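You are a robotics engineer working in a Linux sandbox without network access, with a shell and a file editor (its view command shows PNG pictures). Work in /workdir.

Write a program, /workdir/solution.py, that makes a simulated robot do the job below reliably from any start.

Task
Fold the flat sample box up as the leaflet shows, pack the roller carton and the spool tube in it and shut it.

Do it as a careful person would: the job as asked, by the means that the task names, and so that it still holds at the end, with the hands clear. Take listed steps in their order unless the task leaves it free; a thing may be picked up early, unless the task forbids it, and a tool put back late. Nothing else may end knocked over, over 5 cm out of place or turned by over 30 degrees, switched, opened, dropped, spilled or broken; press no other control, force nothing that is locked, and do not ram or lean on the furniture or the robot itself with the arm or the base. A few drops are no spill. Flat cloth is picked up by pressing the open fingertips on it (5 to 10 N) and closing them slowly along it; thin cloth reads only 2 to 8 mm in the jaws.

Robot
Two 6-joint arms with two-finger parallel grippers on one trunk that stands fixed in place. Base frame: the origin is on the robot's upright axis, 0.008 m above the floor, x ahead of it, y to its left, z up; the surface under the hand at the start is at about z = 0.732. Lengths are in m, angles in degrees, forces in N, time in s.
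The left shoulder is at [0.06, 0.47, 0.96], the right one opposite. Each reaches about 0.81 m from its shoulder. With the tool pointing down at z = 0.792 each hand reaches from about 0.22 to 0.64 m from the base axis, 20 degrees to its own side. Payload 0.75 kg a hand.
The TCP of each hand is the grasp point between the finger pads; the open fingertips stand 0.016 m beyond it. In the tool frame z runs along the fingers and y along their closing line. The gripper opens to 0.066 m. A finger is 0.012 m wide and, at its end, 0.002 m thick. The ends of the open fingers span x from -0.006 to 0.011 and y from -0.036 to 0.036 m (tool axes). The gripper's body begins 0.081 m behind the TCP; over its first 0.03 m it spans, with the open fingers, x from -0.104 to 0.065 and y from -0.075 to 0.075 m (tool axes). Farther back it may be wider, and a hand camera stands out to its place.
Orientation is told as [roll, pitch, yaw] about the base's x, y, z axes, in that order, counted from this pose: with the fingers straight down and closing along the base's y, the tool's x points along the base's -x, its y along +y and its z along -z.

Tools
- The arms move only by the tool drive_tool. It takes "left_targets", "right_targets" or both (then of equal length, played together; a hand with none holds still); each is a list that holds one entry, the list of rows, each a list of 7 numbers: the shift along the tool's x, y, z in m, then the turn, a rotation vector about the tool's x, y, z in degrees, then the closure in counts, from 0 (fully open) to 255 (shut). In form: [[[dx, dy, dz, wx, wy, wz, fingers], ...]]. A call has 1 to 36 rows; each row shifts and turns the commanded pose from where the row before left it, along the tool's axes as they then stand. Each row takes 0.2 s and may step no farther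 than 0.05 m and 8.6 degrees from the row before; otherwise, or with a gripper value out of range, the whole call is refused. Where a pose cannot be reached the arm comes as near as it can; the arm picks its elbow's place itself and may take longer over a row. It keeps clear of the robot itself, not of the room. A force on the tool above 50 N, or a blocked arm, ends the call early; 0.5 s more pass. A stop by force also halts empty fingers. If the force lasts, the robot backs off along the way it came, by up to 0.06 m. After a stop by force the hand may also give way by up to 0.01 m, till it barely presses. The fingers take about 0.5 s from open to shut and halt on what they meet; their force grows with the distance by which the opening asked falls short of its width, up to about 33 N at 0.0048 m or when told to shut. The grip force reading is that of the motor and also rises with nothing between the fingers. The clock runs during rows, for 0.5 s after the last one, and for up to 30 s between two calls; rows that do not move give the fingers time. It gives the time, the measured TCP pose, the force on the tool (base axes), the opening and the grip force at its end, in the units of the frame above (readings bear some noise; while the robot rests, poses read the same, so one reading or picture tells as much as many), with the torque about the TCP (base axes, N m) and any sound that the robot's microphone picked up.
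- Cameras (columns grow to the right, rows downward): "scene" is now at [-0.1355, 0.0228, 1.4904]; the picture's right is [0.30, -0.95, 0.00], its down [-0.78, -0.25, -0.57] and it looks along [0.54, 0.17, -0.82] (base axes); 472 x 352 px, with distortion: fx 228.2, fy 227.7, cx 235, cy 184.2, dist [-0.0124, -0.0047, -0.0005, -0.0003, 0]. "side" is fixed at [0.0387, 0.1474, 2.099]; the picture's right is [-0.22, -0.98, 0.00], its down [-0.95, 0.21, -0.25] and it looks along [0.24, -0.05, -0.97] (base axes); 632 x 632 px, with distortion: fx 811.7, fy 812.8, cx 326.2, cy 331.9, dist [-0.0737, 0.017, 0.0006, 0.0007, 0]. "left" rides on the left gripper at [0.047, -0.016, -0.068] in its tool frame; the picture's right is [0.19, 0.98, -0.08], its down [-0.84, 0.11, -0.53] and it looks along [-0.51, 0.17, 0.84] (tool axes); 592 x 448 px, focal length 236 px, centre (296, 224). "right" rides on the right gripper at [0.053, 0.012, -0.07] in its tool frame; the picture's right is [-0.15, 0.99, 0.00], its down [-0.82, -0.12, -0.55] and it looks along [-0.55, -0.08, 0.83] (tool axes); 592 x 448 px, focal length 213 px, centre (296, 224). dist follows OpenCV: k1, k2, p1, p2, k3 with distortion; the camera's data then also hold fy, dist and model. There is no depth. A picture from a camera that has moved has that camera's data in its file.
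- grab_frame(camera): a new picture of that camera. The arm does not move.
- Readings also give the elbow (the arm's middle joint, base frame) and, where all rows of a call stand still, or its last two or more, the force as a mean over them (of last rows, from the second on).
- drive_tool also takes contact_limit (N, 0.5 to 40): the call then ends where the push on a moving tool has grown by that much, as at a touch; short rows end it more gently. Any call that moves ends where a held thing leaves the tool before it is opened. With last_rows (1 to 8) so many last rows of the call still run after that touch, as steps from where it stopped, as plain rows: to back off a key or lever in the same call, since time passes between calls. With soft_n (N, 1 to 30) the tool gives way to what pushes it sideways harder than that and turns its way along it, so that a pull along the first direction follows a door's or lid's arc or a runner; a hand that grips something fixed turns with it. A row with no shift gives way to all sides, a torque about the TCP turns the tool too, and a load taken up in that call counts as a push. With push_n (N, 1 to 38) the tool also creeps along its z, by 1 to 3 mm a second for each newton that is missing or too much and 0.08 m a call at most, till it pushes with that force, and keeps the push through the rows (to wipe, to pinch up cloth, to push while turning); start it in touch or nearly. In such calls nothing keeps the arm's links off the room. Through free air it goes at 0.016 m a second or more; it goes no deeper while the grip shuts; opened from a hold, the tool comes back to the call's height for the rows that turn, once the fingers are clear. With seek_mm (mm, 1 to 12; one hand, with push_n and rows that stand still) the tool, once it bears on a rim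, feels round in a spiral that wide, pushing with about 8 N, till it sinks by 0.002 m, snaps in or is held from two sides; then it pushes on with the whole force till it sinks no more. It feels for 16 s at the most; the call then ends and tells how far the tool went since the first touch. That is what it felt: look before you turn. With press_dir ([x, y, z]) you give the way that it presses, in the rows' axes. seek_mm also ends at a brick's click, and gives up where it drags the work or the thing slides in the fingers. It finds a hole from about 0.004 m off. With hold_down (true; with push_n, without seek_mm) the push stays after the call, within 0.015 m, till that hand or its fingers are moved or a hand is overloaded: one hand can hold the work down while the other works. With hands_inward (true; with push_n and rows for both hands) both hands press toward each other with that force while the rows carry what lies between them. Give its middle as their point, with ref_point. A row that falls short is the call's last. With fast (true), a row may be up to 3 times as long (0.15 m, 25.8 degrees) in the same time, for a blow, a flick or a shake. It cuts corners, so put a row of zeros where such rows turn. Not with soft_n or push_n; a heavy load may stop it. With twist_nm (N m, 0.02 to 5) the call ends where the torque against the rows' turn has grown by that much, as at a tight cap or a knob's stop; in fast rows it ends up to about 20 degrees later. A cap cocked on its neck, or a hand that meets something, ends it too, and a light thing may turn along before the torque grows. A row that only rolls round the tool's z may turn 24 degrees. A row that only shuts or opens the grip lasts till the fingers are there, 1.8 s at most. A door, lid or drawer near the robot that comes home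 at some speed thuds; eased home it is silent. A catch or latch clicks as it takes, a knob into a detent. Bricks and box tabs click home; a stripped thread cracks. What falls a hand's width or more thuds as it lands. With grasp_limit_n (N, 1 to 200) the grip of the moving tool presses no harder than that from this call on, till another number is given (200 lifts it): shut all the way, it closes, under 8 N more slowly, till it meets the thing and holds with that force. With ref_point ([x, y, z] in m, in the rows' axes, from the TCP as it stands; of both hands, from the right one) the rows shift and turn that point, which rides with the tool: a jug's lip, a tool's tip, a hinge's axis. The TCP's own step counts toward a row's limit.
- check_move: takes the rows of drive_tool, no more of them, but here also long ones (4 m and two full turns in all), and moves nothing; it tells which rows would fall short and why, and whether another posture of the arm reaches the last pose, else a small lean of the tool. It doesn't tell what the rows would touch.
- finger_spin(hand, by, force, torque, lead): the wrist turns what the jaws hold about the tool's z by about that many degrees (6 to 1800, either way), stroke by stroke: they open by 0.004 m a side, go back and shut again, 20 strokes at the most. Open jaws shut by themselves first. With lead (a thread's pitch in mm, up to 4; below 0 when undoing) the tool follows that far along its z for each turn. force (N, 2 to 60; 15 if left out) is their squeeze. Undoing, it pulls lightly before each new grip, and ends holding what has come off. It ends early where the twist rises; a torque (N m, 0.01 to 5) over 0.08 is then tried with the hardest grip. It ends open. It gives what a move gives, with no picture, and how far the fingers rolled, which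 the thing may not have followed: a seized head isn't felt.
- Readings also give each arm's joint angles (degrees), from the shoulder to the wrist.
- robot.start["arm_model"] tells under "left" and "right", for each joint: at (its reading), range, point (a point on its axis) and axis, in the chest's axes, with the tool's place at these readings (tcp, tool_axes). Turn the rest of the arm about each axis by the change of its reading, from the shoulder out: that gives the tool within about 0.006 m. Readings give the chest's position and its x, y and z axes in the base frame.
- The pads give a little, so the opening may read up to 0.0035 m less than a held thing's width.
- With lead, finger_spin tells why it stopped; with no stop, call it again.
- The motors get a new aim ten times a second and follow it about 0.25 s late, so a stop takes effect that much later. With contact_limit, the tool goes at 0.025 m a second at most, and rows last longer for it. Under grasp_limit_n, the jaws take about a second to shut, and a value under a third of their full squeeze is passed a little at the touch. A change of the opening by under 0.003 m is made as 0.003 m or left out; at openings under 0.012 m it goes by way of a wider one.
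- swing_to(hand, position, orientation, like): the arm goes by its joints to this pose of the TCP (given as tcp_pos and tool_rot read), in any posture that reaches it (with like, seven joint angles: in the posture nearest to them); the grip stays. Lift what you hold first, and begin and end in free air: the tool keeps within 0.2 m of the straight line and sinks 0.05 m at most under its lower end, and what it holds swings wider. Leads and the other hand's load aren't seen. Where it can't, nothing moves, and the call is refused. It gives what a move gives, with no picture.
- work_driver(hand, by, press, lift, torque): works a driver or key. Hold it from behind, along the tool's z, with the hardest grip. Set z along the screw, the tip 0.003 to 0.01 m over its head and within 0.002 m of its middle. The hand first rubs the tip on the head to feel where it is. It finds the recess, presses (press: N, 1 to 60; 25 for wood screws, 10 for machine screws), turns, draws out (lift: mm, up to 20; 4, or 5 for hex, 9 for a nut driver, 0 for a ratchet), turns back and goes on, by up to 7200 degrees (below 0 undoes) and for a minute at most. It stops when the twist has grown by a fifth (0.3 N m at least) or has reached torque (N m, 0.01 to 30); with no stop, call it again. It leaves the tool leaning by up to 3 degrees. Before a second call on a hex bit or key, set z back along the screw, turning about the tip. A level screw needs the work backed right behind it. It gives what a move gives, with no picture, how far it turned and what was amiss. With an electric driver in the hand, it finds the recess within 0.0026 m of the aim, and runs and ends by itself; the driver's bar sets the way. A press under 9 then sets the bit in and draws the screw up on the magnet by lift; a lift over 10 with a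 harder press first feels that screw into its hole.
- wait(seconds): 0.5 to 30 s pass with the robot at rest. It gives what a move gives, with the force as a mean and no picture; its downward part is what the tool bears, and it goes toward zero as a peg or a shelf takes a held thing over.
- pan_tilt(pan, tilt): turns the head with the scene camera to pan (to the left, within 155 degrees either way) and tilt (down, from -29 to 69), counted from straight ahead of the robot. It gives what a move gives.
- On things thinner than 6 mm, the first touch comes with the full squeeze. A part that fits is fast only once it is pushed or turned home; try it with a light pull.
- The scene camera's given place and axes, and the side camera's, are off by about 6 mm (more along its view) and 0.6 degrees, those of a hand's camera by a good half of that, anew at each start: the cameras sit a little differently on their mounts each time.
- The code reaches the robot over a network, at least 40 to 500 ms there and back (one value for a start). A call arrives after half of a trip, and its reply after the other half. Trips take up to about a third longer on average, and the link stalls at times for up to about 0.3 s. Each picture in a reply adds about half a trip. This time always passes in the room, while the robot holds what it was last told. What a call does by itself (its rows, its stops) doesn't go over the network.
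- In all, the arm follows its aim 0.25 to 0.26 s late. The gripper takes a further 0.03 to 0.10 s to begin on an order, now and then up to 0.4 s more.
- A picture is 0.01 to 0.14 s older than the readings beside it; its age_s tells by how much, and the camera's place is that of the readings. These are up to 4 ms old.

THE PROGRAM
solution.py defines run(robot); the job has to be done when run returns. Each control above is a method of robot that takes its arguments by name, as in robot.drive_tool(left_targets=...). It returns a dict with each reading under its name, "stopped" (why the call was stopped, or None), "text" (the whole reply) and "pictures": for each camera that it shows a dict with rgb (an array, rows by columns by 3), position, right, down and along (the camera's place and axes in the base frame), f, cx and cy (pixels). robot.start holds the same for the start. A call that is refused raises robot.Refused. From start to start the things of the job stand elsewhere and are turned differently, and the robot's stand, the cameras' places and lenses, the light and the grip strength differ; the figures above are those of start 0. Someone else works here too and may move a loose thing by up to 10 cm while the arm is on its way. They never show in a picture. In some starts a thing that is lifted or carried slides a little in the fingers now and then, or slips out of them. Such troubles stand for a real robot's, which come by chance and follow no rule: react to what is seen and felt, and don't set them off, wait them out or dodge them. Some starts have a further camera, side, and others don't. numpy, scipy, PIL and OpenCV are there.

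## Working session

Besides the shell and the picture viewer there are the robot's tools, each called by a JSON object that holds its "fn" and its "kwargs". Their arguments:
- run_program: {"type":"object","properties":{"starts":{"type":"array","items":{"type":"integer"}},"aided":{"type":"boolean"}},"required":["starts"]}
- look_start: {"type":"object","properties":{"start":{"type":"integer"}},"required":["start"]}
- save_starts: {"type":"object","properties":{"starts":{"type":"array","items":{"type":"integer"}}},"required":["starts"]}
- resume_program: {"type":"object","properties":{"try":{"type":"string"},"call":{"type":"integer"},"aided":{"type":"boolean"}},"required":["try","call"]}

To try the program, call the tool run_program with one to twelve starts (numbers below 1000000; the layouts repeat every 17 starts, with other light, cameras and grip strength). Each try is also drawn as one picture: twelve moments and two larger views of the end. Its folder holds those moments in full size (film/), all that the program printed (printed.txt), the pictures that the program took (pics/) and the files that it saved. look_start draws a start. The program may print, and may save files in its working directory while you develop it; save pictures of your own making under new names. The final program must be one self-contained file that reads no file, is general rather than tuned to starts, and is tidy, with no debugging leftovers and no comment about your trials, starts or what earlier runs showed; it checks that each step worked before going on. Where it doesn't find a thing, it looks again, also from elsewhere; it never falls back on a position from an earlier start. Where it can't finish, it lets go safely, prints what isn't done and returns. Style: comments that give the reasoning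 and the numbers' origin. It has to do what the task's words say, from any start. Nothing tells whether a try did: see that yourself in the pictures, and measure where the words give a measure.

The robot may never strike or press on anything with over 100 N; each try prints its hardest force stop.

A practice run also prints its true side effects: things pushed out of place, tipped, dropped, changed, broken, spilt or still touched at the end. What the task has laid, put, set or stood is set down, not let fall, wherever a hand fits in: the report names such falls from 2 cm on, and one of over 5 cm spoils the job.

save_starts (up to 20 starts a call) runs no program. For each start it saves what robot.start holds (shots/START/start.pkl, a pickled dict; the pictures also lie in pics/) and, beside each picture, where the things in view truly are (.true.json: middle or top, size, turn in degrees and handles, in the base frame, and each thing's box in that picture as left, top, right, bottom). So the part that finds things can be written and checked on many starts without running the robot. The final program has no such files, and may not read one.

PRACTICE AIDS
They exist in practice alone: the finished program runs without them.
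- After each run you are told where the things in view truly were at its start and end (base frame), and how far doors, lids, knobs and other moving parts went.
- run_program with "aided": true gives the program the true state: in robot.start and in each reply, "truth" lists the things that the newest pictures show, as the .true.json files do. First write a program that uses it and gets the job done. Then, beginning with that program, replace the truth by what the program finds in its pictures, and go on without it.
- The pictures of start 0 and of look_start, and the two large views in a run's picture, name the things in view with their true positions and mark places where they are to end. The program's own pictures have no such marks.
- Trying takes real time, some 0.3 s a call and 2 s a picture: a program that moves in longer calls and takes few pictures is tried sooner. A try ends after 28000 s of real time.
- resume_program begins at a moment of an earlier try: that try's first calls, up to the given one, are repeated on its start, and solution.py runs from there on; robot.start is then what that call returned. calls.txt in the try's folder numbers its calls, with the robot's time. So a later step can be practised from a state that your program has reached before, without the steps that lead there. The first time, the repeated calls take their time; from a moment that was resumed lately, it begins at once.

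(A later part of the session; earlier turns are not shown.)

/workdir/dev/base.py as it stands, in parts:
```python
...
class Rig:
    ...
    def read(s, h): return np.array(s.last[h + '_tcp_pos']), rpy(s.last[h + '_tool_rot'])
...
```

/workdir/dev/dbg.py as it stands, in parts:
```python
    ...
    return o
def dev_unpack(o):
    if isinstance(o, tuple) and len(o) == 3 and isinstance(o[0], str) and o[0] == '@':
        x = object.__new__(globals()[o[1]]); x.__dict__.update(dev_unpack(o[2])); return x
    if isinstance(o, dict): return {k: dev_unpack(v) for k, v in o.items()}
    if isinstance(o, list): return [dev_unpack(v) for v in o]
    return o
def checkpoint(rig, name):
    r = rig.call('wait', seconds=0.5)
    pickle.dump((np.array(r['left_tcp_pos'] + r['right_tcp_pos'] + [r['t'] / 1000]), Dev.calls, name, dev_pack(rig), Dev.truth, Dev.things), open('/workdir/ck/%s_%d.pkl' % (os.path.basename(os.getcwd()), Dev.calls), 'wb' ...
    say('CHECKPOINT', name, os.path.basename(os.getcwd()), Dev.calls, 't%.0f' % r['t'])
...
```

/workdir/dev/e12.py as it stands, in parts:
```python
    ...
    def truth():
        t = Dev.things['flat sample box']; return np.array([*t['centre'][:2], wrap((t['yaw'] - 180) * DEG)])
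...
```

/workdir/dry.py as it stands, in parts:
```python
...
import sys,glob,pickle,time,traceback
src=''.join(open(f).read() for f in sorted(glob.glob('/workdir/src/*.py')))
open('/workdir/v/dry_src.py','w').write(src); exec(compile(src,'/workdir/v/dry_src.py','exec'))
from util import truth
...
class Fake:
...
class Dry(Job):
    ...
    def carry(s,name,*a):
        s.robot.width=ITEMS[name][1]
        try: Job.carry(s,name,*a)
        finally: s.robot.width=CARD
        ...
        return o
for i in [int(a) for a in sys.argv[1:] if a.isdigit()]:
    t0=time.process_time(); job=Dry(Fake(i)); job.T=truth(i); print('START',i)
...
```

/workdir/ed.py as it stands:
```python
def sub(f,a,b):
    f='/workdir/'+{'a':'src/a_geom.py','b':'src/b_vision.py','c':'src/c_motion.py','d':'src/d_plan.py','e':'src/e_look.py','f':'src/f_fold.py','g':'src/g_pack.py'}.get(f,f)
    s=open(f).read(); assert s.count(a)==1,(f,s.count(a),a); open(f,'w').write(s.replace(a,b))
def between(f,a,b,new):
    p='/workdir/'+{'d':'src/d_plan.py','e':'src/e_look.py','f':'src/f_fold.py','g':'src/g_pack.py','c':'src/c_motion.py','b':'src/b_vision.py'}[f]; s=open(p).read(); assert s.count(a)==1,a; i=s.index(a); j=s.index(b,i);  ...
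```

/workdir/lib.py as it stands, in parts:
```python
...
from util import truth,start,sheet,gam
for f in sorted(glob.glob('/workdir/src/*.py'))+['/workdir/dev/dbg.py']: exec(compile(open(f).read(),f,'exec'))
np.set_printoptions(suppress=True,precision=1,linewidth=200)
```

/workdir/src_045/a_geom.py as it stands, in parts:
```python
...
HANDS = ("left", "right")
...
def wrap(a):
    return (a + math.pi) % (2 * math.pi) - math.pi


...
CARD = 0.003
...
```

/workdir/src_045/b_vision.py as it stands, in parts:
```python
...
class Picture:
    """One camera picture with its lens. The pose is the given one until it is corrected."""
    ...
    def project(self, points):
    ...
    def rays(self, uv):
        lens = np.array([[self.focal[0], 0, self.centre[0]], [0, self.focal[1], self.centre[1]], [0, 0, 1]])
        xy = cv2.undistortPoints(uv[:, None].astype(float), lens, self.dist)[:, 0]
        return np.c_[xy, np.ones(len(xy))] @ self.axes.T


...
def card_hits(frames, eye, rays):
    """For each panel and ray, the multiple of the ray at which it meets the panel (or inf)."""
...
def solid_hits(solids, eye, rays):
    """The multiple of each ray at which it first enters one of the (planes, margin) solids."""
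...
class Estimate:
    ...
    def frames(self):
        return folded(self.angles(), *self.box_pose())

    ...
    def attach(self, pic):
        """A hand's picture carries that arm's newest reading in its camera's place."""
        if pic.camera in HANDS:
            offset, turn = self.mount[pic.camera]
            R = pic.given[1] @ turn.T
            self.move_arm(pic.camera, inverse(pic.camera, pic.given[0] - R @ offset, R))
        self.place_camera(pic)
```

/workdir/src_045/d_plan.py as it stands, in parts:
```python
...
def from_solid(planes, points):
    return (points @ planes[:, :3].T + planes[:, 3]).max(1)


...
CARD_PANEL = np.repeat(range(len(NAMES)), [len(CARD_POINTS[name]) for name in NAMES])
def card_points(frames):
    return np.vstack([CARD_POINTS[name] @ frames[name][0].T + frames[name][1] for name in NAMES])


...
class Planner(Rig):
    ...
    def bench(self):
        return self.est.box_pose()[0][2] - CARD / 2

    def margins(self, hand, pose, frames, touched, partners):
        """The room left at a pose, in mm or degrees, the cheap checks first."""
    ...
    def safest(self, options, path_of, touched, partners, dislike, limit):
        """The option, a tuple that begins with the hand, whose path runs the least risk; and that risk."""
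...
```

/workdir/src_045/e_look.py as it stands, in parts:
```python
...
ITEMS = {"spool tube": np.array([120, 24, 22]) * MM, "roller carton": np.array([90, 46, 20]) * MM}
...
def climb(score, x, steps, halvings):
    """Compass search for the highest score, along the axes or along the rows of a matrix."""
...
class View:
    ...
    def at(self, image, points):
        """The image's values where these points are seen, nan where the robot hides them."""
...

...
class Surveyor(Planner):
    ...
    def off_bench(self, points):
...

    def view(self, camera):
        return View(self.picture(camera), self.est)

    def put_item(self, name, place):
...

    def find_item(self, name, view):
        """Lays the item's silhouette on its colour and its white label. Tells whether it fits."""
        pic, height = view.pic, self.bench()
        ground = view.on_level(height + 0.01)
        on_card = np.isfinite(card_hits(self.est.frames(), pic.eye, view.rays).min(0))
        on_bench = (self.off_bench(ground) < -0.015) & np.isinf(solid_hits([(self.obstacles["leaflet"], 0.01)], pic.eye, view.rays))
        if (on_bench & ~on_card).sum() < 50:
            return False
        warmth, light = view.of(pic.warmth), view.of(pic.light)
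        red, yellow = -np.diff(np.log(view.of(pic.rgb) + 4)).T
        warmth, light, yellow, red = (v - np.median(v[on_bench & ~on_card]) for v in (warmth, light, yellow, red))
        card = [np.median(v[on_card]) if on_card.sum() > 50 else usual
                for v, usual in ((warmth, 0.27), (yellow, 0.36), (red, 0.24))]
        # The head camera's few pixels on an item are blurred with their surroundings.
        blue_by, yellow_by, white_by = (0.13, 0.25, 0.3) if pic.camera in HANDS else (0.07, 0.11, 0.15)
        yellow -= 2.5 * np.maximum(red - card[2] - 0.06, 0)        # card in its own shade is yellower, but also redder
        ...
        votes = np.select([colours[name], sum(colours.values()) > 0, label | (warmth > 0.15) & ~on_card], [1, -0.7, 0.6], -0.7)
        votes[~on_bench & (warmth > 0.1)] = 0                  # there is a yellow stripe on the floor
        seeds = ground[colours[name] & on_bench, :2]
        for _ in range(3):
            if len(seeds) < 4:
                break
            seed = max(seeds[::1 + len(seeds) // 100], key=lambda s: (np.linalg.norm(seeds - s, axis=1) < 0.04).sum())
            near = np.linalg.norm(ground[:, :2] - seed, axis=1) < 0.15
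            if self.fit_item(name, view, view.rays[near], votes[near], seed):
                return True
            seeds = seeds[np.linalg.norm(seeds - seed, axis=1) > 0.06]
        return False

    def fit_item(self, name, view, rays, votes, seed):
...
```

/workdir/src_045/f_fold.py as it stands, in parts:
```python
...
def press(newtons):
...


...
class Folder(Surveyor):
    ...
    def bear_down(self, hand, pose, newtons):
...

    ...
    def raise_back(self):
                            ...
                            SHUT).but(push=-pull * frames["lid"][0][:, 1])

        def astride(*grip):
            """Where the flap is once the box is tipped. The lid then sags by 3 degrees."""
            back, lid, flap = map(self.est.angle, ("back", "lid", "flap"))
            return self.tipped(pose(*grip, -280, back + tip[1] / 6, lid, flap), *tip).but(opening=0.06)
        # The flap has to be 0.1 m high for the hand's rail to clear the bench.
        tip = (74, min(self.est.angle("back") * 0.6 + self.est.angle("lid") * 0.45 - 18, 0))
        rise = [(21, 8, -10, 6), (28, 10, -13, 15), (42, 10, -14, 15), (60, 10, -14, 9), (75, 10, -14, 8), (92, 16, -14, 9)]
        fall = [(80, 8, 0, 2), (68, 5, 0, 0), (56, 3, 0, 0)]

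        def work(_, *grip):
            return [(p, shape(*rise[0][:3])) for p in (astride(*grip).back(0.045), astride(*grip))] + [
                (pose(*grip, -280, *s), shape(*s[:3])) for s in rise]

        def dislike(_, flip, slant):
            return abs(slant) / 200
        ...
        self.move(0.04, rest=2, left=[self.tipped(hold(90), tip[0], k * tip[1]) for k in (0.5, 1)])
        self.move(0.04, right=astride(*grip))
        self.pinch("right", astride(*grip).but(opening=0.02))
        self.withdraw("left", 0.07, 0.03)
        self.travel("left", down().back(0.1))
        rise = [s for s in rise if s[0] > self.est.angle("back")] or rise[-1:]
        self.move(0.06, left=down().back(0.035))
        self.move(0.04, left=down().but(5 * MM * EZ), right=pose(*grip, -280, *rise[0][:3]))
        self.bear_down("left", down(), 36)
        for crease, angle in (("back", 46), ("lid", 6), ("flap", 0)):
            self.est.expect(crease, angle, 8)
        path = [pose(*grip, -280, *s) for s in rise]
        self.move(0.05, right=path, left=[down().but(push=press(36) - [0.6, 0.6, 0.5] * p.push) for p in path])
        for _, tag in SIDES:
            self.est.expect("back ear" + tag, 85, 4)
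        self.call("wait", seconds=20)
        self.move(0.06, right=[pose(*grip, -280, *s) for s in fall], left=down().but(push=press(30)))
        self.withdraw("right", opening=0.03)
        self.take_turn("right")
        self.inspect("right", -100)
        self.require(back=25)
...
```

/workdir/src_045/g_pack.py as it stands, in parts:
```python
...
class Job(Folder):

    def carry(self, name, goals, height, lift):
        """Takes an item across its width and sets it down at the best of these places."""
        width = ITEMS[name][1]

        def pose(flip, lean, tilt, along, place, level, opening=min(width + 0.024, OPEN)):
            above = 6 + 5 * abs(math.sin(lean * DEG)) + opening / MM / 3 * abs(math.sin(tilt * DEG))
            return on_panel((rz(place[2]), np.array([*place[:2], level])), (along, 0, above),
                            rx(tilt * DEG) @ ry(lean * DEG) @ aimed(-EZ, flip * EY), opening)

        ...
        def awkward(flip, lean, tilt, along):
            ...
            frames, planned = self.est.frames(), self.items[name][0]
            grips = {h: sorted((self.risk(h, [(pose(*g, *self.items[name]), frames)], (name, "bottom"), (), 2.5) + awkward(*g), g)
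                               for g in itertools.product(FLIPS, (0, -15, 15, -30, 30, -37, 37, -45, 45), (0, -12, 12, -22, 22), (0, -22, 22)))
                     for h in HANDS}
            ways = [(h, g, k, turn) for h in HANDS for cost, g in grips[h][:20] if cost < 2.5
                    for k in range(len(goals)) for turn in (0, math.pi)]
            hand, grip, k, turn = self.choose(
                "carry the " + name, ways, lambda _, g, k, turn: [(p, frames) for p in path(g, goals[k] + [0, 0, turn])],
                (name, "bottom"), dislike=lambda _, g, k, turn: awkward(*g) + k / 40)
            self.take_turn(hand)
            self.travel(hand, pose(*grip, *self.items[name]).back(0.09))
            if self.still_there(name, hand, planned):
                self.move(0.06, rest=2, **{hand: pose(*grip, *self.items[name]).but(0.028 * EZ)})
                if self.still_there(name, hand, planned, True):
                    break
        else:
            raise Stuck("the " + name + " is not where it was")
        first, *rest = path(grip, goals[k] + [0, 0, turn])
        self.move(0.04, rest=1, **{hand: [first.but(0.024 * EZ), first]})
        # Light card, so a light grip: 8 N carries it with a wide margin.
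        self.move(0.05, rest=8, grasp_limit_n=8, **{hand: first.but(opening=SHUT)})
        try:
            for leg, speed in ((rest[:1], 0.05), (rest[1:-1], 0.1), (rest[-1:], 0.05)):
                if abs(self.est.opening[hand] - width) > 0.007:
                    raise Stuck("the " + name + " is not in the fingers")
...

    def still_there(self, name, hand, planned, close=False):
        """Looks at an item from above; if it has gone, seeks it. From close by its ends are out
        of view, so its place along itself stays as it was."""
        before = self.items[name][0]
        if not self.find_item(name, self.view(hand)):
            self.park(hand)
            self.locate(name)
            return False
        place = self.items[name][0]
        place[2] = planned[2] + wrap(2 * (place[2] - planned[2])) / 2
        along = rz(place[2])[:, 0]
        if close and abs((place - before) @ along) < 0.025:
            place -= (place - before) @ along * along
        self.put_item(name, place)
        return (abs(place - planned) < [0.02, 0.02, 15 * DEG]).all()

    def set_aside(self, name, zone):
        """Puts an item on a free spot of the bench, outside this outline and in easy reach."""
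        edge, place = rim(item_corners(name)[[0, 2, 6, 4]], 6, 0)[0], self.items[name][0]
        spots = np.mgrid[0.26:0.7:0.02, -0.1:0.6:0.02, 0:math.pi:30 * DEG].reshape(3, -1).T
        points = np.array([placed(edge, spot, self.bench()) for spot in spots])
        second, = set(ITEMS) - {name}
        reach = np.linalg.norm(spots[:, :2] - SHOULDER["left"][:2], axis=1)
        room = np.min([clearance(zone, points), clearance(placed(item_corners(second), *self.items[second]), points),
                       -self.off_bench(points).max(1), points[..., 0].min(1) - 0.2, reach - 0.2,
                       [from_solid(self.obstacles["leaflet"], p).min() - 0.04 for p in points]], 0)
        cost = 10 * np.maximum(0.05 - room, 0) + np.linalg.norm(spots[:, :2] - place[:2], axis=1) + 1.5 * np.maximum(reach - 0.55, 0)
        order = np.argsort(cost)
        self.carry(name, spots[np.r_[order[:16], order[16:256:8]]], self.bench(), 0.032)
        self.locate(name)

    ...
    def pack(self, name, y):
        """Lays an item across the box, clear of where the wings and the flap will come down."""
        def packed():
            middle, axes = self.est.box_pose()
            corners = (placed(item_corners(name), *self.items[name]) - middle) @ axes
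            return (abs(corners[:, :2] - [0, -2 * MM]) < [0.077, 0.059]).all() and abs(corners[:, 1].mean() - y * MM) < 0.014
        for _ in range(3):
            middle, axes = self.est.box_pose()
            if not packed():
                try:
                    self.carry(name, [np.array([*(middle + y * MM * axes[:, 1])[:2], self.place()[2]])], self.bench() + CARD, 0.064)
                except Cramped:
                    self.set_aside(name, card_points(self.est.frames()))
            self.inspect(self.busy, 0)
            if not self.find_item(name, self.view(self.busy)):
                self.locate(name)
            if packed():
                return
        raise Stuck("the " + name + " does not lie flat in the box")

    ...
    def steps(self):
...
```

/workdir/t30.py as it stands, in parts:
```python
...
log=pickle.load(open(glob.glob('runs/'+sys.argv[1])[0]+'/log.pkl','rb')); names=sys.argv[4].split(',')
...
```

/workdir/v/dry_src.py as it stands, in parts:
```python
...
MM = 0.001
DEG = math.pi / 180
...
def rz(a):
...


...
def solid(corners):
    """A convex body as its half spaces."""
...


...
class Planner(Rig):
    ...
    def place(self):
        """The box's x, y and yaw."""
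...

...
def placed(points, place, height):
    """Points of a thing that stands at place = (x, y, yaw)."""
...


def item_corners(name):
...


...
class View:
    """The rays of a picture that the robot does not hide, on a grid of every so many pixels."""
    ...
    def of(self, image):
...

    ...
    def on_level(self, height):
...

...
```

View /workdir/v/a.png

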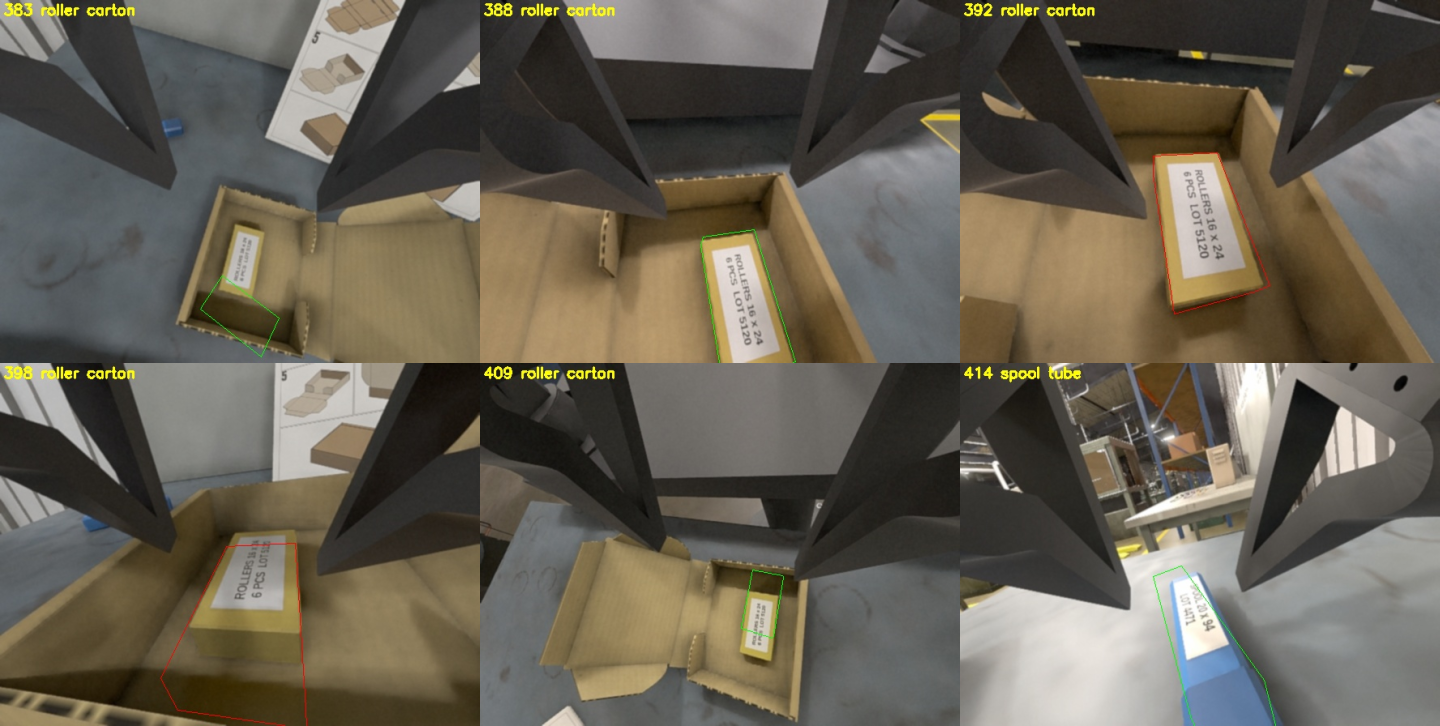

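```bash
cd /workdir && sed -n 1,45p src/b_vision.py; cat > item_db.py <<'E'
"""collect all item views with truth -> v/items.pkl"""
import glob,pickle,re,sys
out=[]
for d in sorted(glob.glob('runs/03[2-9]*')+glob.glob('runs/0[4-9]*')):
    try: L=[l.split() for l in open(d+'/out.txt') if l.startswith('  item')]; log=pickle.load(open(d+'/log.pkl','rb')) if L else []
    except Exception as e: continue
    things={}
    want={}
    for l in L: want.setdefault(int(l[1]),[]).append('spool tube' if l[2]=='spool' else 'roller carton')
    for e in log:
        for t in e[3].get('truth',[]):
            if 'centre' in t: things[t['name']]=t
        if e[0] in want and len(e)>4 and e[4]:
            for n in want[e[0]]:
                if n in things and (d[5:8]>='044' or e[0]>100 or d[5:8]<'034'): out.append((d[5:],e[0],n,e[3]['pictures'],e[4],things[n]))
pickle.dump(out,open('v/items.pkl','wb')); print(len(out))
E
python3 item_db.py; cat > item_lib.py <<'E'
import glob,pickle,sys,time
src=''.join(open(f).read() for f in sorted(glob.glob('/workdir/src/*.py'))); open('/workdir/v/dry_src.py','w').write(src); exec(compile(src,'/workdir/v/dry_src.py','exec'))
d=open('/workdir/dev/dbg.py').read(); exec(d[d.index('def dev_unpack'):d.index('def checkpoint')])
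DB=pickle.load(open('/workdir/v/items.pkl','rb'))
def case(c):
    job=dev_unpack(pickle.loads(c[4])); (cam,p),=c[3].items(); pic=Picture(cam,p); job.est.attach(pic); return job,View(pic,job.est)
E
cat > t31.py <<'E'
exec(open('item_lib.py').read())
for c in DB:
    if c[2][0]!='r' or c[1]<300: continue
    job,v=case(c); pic=v.pic; t=c[5]; place=[*t['centre'][:2],t['yaw']*DEG]; h=t['centre'][2]-.01
    if np.linalg.norm(job.place()[:2]-place[:2])>.05 or c[1]%2: continue
    p=(v.on_level(h+.02)-[*place[:2],0])@rz(place[2])/MM; ax,ay=abs(p[:,0]),abs(p[:,1])
    lab=(ax<28)&(ay<12); rimm=(ax<45)&(ay<23)&((ax>36)|(ay>17))
    card=np.isfinite(card_hits(job.est.frames(),pic.eye,v.rays).min(0))&np.isinf(solid_hits([(solid(placed(item_corners(c[2]),place,h)),.006)],pic.eye,v.rays))
    if rimm.sum()<20: continue
    red,yel=-np.diff(np.log(v.of(pic.rgb)+4)).T; F=np.c_[v.of(pic.light),yel,red]; m=np.median(F[card],0); F-=m
    r=F[rimm]; r=r[r[:,1]>np.median(r[:,1])]; k=F[card]; k=k[k[:,1]>np.percentile(k[:,1],94)]
    print(c[0][:3],c[0][9:],c[1],pic.camera[0],'card',m[1:].round(2),'rim',np.median(r,0).round(2),'shade',np.median(k,0).round(2),'label',np.median(F[lab],0).round(2))
E
python3 t31.py | sed 's/  */ /g; s/0\./\./g'
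```

```text
# ---------------------------------------------------------------- pictures

class Picture:
    """One camera picture with its lens. The pose is the given one until it is corrected."""

    def __init__(self, camera, data):
        self.camera = camera
        self.rgb = cv2.GaussianBlur(data["rgb"].astype(np.float32), (0, 0), 0.8)
        self.size = np.array(self.rgb.shape[1::-1])
        self.focal = np.array([data["f"], data.get("fy", data["f"])])
        self.centre = np.array([data["cx"], data["cy"]]) - 0.5
        self.dist = np.array(data.get("dist", np.zeros(5)), float)
        u, _, v = np.linalg.svd(np.array([data["right"], data["down"], data["along"]]).T)
        self.given = (np.array(data["position"], float), u @ v)
        self.eye, self.axes = self.given
        red, blue = self.rgb[..., 0], self.rgb[..., 2]
        self.warmth = (red - blue) / (red + blue + 12)     # hardly changed by shade
        self.brown = (red - 0.8 * blue) / 25               # linear, so that blur does not shift an edge
        self.light = np.log(self.rgb.sum(-1) + 20)

    def project(self, points):
        d = (points - self.eye) @ self.axes
        xy = d[..., :2] / np.maximum(d[..., 2:], 1e-3)
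        if self.dist.any():
            k1, k2, p1, p2, k3 = self.dist
            x, y = xy[..., 0], xy[..., 1]
            r2 = np.minimum(x * x + y * y, 3.0)
            k = 1 + r2 * (k1 + r2 * (k2 + r2 * k3))
            xy = np.stack([x * k + 2 * p1 * x * y + p2 * (r2 + 2 * x * x),
                           y * k + p1 * (r2 + 2 * y * y) + 2 * p2 * x * y], -1)
        return xy * self.focal + self.centre

    def shows(self, points, margin=2):
        uv = self.project(points)
        ahead = (points - self.eye) @ self.axes[:, 2] > 0.015
        return ahead & (uv > margin).all(-1) & (uv < self.size - 1 - margin).all(-1)

    def rays(self, uv):
        lens = np.array([[self.focal[0], 0, self.centre[0]], [0, self.focal[1], self.centre[1]], [0, 0, 1]])
        xy = cv2.undistortPoints(uv[:, None].astype(float), lens, self.dist)[:, 0]
        return np.c_[xy, np.ones(len(xy))] @ self.axes.T


293
032 15 382 l card [.37 .24] rim [ .24 .94 -.02] shade [-1.06 .21 .09] label [ .66 -.21 -.18]
033 14 388 l card [.57 .31] rim [ .43 1.03 -.08] shade [-.88 .26 .08] label [ .85 -.36 -.22]
035 7 422 r card [.37 .18] rim [ .46 .54 -.04] shade [-.82 .3 .12] label [ .89 -.31 -.19]
035 7 424 r card [.35 .17] rim [ .12 .63 -.01] shade [-.9 .33 .12] label [ .54 -.28 -.17]
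035 7 430 r card [.36 .18] rim [ .4 .6 -.03] shade [-.84 .36 .13] label [ .82 -.29 -.18]
043 9 430 l card [.27 .16] rim [.45 .38 .06] shade [-1.05 .18 .05] label [ .84 -.28 -.12]
044 5 380 r card [.39 .16] rim [ .24 .48 -.11] shade [-.92 .13 .1 ] label [ .63 -.25 -.2 ]
044 7 398 l card [.4 .18] rim [ .1 .54 -.02] shade [-1.19 .32 .14] label [ .48 -.27 -.17]
044 9 386 l card [.28 .16] rim [.51 .38 .05] shade [-.97 .17 .05] label [ .9 -.28 -.12]
045 1 388 r card [.45 .24] rim [.07 .32 .01] shade [-1.07 .44 .11] label [ .68 -.42 -.18]
045 1 390 r card [.45 .24] rim [ .18 .31 -.01] shade [-.99 .46 .13] label [ .68 -.42 -.18]
045 1 392 r card [.53 .27] rim [ .49 .21 -.03] shade [-.65 .38 .09] label [ 1.03 -.5 -.21]
045 1 394 s card [.42 .23] rim [ .14 .16 -.02] shade [-.28 .07 .03] label [ .48 -.38 -.13]
045 1 396 l card [.44 .17] rim [.21 .34 . ] shade [-.92 .6 .11] label [ .64 -.4 -.14]
045 1 398 l card [.49 .18] rim [ .43 .29 -.01] shade [-.84 .84 .14] label [ .75 -.45 -.16]
045 1 400 s card [.42 .23] rim [ .14 .15 -.02] shade [-.31 .09 .03] label [ .49 -.37 -.13]
045 1 412 r card [.64 .3 ] rim [ .8 .14 -.07] shade [-.5 .29 .05] label [ 1.06 -.6 -.23]
045 1 414 s card [.43 .23] rim [ .13 .14 -.02] shade [-.3 .08 .03] label [ .48 -.37 -.13]
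045 1 416 r card [.45 .24] rim [ .22 .3 -.01] shade [-.96 .44 .12] label [ .69 -.42 -.18]
045 1 418 r card [.51 .27] rim [ .47 .23 -.02] shade [-.7 .41 .1 ] label [ 1.05 -.48 -.21]
045 1 430 r card [.45 .24] rim [.09 .32 .01] shade [-1.08 .43 .11] label [ .66 -.42 -.18]
045 1 432 r card [.45 .24] rim [ .19 .31 -.01] shade [-.99 .44 .12] label [ .69 -.42 -.18]
045 1 434 r card [.51 .26] rim [ .49 .24 -.02] shade [-.74 .4 .1 ] label [ 1.03 -.48 -.2 ]
045 1 440 r card [.45 .24] rim [.12 .32 .01] shade [-1.07 .44 .11] label [ .69 -.42 -.18]
045 2 408 l card [.34 .09] rim [.19 .58 .07] shade [-1.02 .15 .07] label [ .52 -.32 -.13]
045 4 412 r card [.56 .21] rim [ .4 .62 -.03] shade [-.89 .68 .12] label [ .82 -.43 -.18]
045 4 414 r card [.64 .24] rim [ .72 .56 -.06] shade [-.6 1.04 .14] label [ 1.12 -.51 -.21]
045 4 424 r card [.55 .21] rim [ .22 .57 -.02] shade [-.85 .29 .08] label [ .56 -.41 -.17]
045 4 426 r card [.55 .21] rim [ .08 .58 -. ] shade [-1.11 .41 .11] label [ .62 -.41 -.18]
045 4 428 r card [.61 .23] rim [ .18 .52 -.02] shade [-.88 .43 .11] label [ .77 -.47 -.2 ]
045 4 438 r card [.54 .2 ] rim [ .03 .6 -.02] shade [-1.12 .4 .1 ] label [ .5 -.41 -.17]
```

```bash
cd /workdir && cat > item_test.py <<'E'
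exec(open('item_lib.py').read())
from multiprocessing import Pool
def one(c):
    job,v=case(c); t=c[5]; job.last=(0,0); ok=job.find_item(c[2],v)
    if not ok: return c,None,job.last
    p=job.items[c[2]][0]; e=(p[:2]-t['centre'][:2])@rz(p[2])[:2,:2]/MM
    return c,np.r_[e,wrap(2*(p[2]-t['yaw']*DEG))/2/DEG],job.last
def f(i): c,e,l=one(DB[i]); return '%s.%s:%d %s %s'%(c[0][:3],c[0][9:],c[1],c[2][0],list(c[3])[0][0]),e,l
R=Pool(2).map(f,range(len(DB)))
print('MISS',*('%s(%.2f %.2f)'%(n,*l) for n,e,l in R if e is None),sep='; ')
print('OFF',*('%s%s'%(n,e.round().astype(int)) for n,e,l in R if e is not None and (abs(e)>([13,11,4] if n[-1]!='s' else [15,15,10])).any()),sep='; ')
print('low',*('%s %.2f'%(n,l[0]) for n,e,l in R if e is not None and l[0]<.5),sep='; ')
print('mean',np.mean([abs(e) for n,e,l in R if e is not None and n[-1]!='s'],0).round(2),np.mean([abs(e) for n,e,l in R if e is not None and n[-1]=='s'],0).round(2))
E
export OMP_NUM_THREADS=1; time python3 item_test.py
python3 - <<'E'
from ed import *
between('e','        card = [np.median(v[on_card]) if','        seeds = ground[','''        card = [np.median(v[on_card]) if on_card.sum() > 50 else usual
                for v, usual in ((warmth, 0.27), (yellow, 0.36), (red, 0.24), (light, 0))]
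        # The head camera's few pixels on an item are blurred with their surroundings.
        blue_by, yellow_by, white_by = (0.13, 0.25, 0.3) if pic.camera in HANDS else (0.07, 0.11, 0.15)
        # Card in its own shade is as yellow as the carton, but it is also redder and darker.
        yellow -= card[1] + yellow_by + 2.5 * np.maximum(red - card[2] - 0.06, 0)
        shade = np.interp(light - card[3], (-1.5, 0, 0.5), (-1.5, 0, 0.2)) * on_card
        colours = {"spool tube": warmth < -blue_by, "roller carton": yellow + shade > 0}
        label = (light > white_by) & (warmth < card[0] - 0.08)
        kinds = [colours[name], sum(colours.values()) > 0, label, (warmth > 0.15) & ~on_card]
        votes = np.array([np.select(kinds, [1, -0.7, white, 0.6], -0.7) for white in (-0.1, 1)]).T
        votes[~on_bench & (warmth > 0.1)] = 0                  # there is a yellow stripe on the floor
''')
between('e','    def fit_item(','        if fits:','''    def fit_item(self, name, view, rays, votes, seed):
        """Each ray has two votes: for passing through the item, and for meeting its label there."""
        pic, height, planes, size = view.pic, self.bench(), solid(item_corners(name)), ITEMS[name]

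        def covered(place):
            R = rz(place[2])
            eye, own = (pic.eye - [*place[:2], height]) @ R, rays @ R
            hit = np.flatnonzero(np.isfinite(solid_hits([(planes, 0)], eye, own)))
            top = eye + own[hit] * (size[2] - eye[2]) / own[hit, 2:]
            return votes[hit, 1 * (abs(top[:, :2]) < size[:2] * [0.43, 0.4]).all(1)]
        starts = [[*placed(np.array([along, 0, 0]), (*seed, turn), 0)[:2], turn]
                  for turn in np.arange(0, 180, 15) * DEG for along in (-0.04, 0, 0.04)]
        starts = sorted(starts + list(self.items.get(name, ())[:1]), key=lambda place: -covered(place).sum())
        place, score = max((climb(lambda p: covered(p).sum(), s, rz(s[2]).T * [[0.012], [0.012], [12 * DEG]], 5) for s in starts[:4]),
                           key=lambda found: found[1])
        whole = cv2.contourArea(cv2.convexHull(np.float32(pic.project(placed(item_corners(name), place, height))))) / view.step ** 2
        self.last = (score / max(len(covered(place)), 1), len(covered(place)) / whole)
        fits = len(covered(place)) > 0.45 * whole and score > 0.4 * len(covered(place))
''')
E
python3 item_test.py
```

```text
MISS; 033.0:16 r s(0.79 0.29); 033.0:18 r l(0.00 0.00); 033.14:16 r s(0.88 0.20); 033.14:18 r l(0.00 0.00); 033.2:29 s s(0.00 0.00); 033.2:44 s s(0.93 0.49); 033.5:16 r s(0.32 0.94); 045.1:17 r s(0.00 0.00); 045.1:392 r r(0.33 0.94); 045.1:398 r l(0.44 0.11); 045.1:412 r r(0.44 0.01); 045.2:20 s r(0.57 0.44); 045.3:361 r l(0.72 0.40)
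OFF; 044.3:24 s l[35 -1  0]; 045.1:383 r l[-30  58  71]; 045.1:385 r l[38 -5  3]; 045.1:394 r s[  1 -11  11]; 045.1:396 r l[-20   3   1]; 045.1:407 r l[-9 61 89]; 045.1:409 r l[ 77  34 -39]; 045.1:418 r r[-45  53  52]; 045.1:421 r l[33 -3  0]; 045.1:434 r r[-43  50  54]; 045.1:437 r l[35 -2  0]; 045.2:24 s r[-5 17 -2]; 045.2:26 s r[-6 16 -2]; 045.2:414 s r[11  2  6]; 045.2:431 s r[-15  -6  -2]; 045.3:22 s l[29 -2  0]; 045.3:380 s l[22  3  0]; 045.4:409 r l[-33  -1  -3]; 045.4:412 r r[36 -1 -1]; 045.4:414 r r[-37   1   0]; 045.5:22 s l[16  0  0]
low; 045.1:383 r l 0.45; 045.1:396 r l 0.48; 045.1:407 r l 0.49; 045.1:409 r l 0.48; 045.1:418 r r 0.42; 045.1:434 r r 0.46
mean [5.43 3.62 2.07] [3.2  3.51 4.27]
MISS; 033.0:16 r s(0.81 0.29); 033.0:18 r l(0.00 0.00); 033.14:16 r s(0.88 0.21); 033.14:18 r l(0.00 0.00); 033.2:29 s s(0.00 0.00); 033.5:16 r s(0.33 1.00); 045.1:385 r l(0.71 0.43); 045.2:26 s r(0.89 0.43); 045.3:361 r l(0.96 0.38)
OFF; 033.14:19 r s[ 2 -1 10]; 044.2:58 r s[-2  4 15]; 045.2:20 s r[-5 15 -3]; 045.2:24 s r[-1 16 -2]; 045.3:380 s l[24  3  0]; 045.4:17 r s[-4  6 12]
low; 045.2:20 s r 0.50
mean [2.71 2.46 0.5 ] [2.77 3.13 4.32]
real	0m34.892s
user	1m5.161s
sys	0m1.757s
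```

```bash
cd /workdir && python3 - <<'E'
from ed import *
sub('e','''            if self.fit_item(name, view, view.rays[near], votes[near], seed):
                return True
''','''            if shown := self.fit_item(name, view, view.rays[near], votes[near], seed):
                return shown
''')
sub('e','''        fits = len(covered(place)) > 0.45 * whole and score > 0.4 * len(covered(place))
        if fits:
            self.put_item(name, place)
        return fits
''','''        if len(covered(place)) < 0.36 * whole or score < 0.4 * len(covered(place)) + 0.1 * (whole - len(covered(place))):
            return 0
        self.put_item(name, place)
        return len(covered(place)) / whole
''')
sub('e','''"""Lays the item's silhouette on its colour and its white label. Tells whether it fits."""''','''"""Lays the item's silhouette on its colour and its white label. Gives the share of the
        item that is in view, or 0 if it does not fit anywhere."""''')
sub('e','''        if (on_bench & ~on_card).sum() < 50:
            return False''','''        if (on_bench & ~on_card).sum() < 50:
            return 0''')
sub('e','''            seeds = seeds[np.linalg.norm(seeds - seed, axis=1) > 0.06]
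        return False''','''            seeds = seeds[np.linalg.norm(seeds - seed, axis=1) > 0.06]
        return 0''')
sub('g','planned, True):','planned):')
sub('g','''planned, close=False):
        """Looks at an item from above; if it has gone, seeks it. From close by its ends are out
        of view, so its place along itself stays as it was."""
        before = self.items[name][0]
        if not self.find_item(name, self.view(hand)):''','''planned):
        """Looks at an item from above; if it has gone, seeks it. Where one of its ends is out
        of view, its place along itself stays as it was."""
        before = self.items[name][0]
        shown = self.find_item(name, self.view(hand))
        if not shown:''')
sub('g','if close and abs(','if shown < 0.8 and abs(')
sub('g','def carry(self, name, goals, height, lift):','def carry(self, name, goals, costs, height, lift):')
sub('g','awkward(*g) + k / 40)','awkward(*g) + costs[k], limit=3.5)')
sub('g','''        order = np.argsort(cost)
        self.carry(name, spots[np.r_[order[:16], order[16:256:8]]], self.bench(), 0.032)''','''        some = np.argsort(cost)[np.r_[:16, 16:256:8]]
        self.carry(name, spots[some], 5 * (cost[some] - cost.min()), self.bench(), 0.032)''')
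sub('g','+ 1.5 * np.maximum(reach - 0.55, 0)','+ 3 * np.maximum(reach - 0.54, 0)')
sub('g','self.place()[2]])], self.bench() + CARD, 0.064)','self.place()[2]])], [0], self.bench() + CARD, 0.062)')
sub('f','(28, 10, -13, 15), (42, 10, -14, 15)','(28, 10, -13, 12), (42, 10, -14, 11)')
sub('f','press(36) - [0.6, 0.6, 0.5] * p.push','press(33) - [0.5, 0.5, 0] * p.push')
sub('f','self.bear_down("left", down(), 36)','self.bear_down("left", down(), 33)')
E
cat > t32.py <<'E'
import sys
s=open('dry.py').read(); exec(s[:s.index('for i in [int(a)')])
class D2(Dry):
    def best_place(s,x,options,path_of,touched,dislike=None,holding=(),trouble=0):
        if s.k==8:
            here=s.place().copy()
            for yaw in (0,-10,-20):
              for y in (.04,.07):
                for xx in (.34,.37,.4):
                    s.est.x[s.est.at['place']]=(xx,y,yaw*DEG); o,c=s.safest(options,path_of,touched,(),dislike,1e9); m={}
                    card=card_points(s.est.frames())
                    if o:
                        for p,f in path_of(*o):
                            for n,v in s.margins(o[0],p,f,touched,()): m[n]=min(m.get(n,99),v)
                    print(xx,y,yaw,o and o[1:],'%.1f'%c,*('%s=%.0f'%nv for nv in m.items() if nv[1]<15),'edge %.0f'%(s.off_bench(card[CARD_PANEL==0]).max()*1000),[round(from_solid(p,card).min()*1000) for p in s.obstacles.values()])
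            sys.exit()
        return Dry.best_place(s,x,options,path_of,touched,dislike,holding,trouble)
job=D2(Fake(5)); job.T=truth(5)
for job.k,(name,step) in enumerate(job.steps()): step()
E
python3 t32.py
```

```text
0.34 0.04 0 (1, -10) 1.9 leaflet=-4 edge -71 [42, 178, 82]
0.37 0.04 0 (1, -10) 20.3 leaflet=-24 edge -91 [22, 152, 60]
0.4 0.04 0 (1, -20) 6.7 wrist=11 leaflet=-15 edge -110 [2, 126, 38]
0.34 0.07 0 (1, -10) 0.4 leaflet=14 edge -48 [60, 163, 84]
0.37 0.07 0 (1, -10) 16.5 reach=-21 leaflet=-6 edge -68 [40, 137, 60]
0.4 0.07 0 (1, -10) 101.0 reach=-35 leaflet=-26 edge -88 [20, 111, 39]
0.34 0.04 -10 (1, 0) 0.2 edge -70 [60, 176, 90]
0.37 0.04 -10 (1, 0) 12.1 reach=-19 wrist=13 leaflet=-1 edge -90 [40, 150, 68]
0.4 0.04 -10 (1, -10) 7.7 reach=-16 leaflet=10 edge -110 [20, 124, 46]
0.34 0.07 -10 (1, 0) 39.6 reach=-29 wrist=13 edge -48 [78, 161, 96]
0.37 0.07 -10 (1, 0) 228.0 reach=-43 wrist=13 edge -67 [58, 135, 73]
0.4 0.07 -10 (1, -10) 163.3 reach=-41 edge -87 [39, 109, 48]
0.34 0.04 -20 (-1, -20) 30897.0 deck=-83 edge -73 [83, 178, 97]
0.37 0.04 -20 (1, 0) 13.0 reach=-18 wrist=12 deck=-10 edge -92 [64, 152, 74]
0.4 0.04 -20 (1, 0) 65.4 reach=-33 wrist=13 deck=13 edge -112 [44, 126, 50]
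0.34 0.07 -20 (-1, -20) 30906.8 reach=-18 wrist=14 deck=-83 edge -50 [102, 163, 107]
0.37 0.07 -20 (-1, -30) 25587.2 reach=-24 deck=-81 edge -70 [82, 137, 82]
0.4 0.07 -20 (1, 0) 1293.5 reach=-57 wrist=13 deck=13 edge -90 [62, 111, 58]
```

```bash
cd /workdir && wc -l src/*.py && cat mk.sh dryall.sh
```

```text
   249 src/a_geom.py
   364 src/b_vision.py
   171 src/c_motion.py
   172 src/d_plan.py
   376 src/e_look.py
   549 src/f_fold.py
   337 src/g_pack.py
  2218 total
#!/bin/bash
cd /workdir; cat src/*.py dev/dbg.py dev/$1.py > solution.py; python3 -m py_compile solution.py
#!/bin/bash
cd /workdir; (timeout 570 python3 dry.py 0 1 2 3 4 5 6 7 > v/d1.txt 2>&1 & timeout 570 python3 dry.py 8 9 10 11 12 13 14 15 16 > v/d2.txt 2>&1; wait); cat v/d1.txt v/d2.txt | cut -c1-130 | awk '/START/{s=$2; next} /calls/{next} {print s ":" $0}'
```

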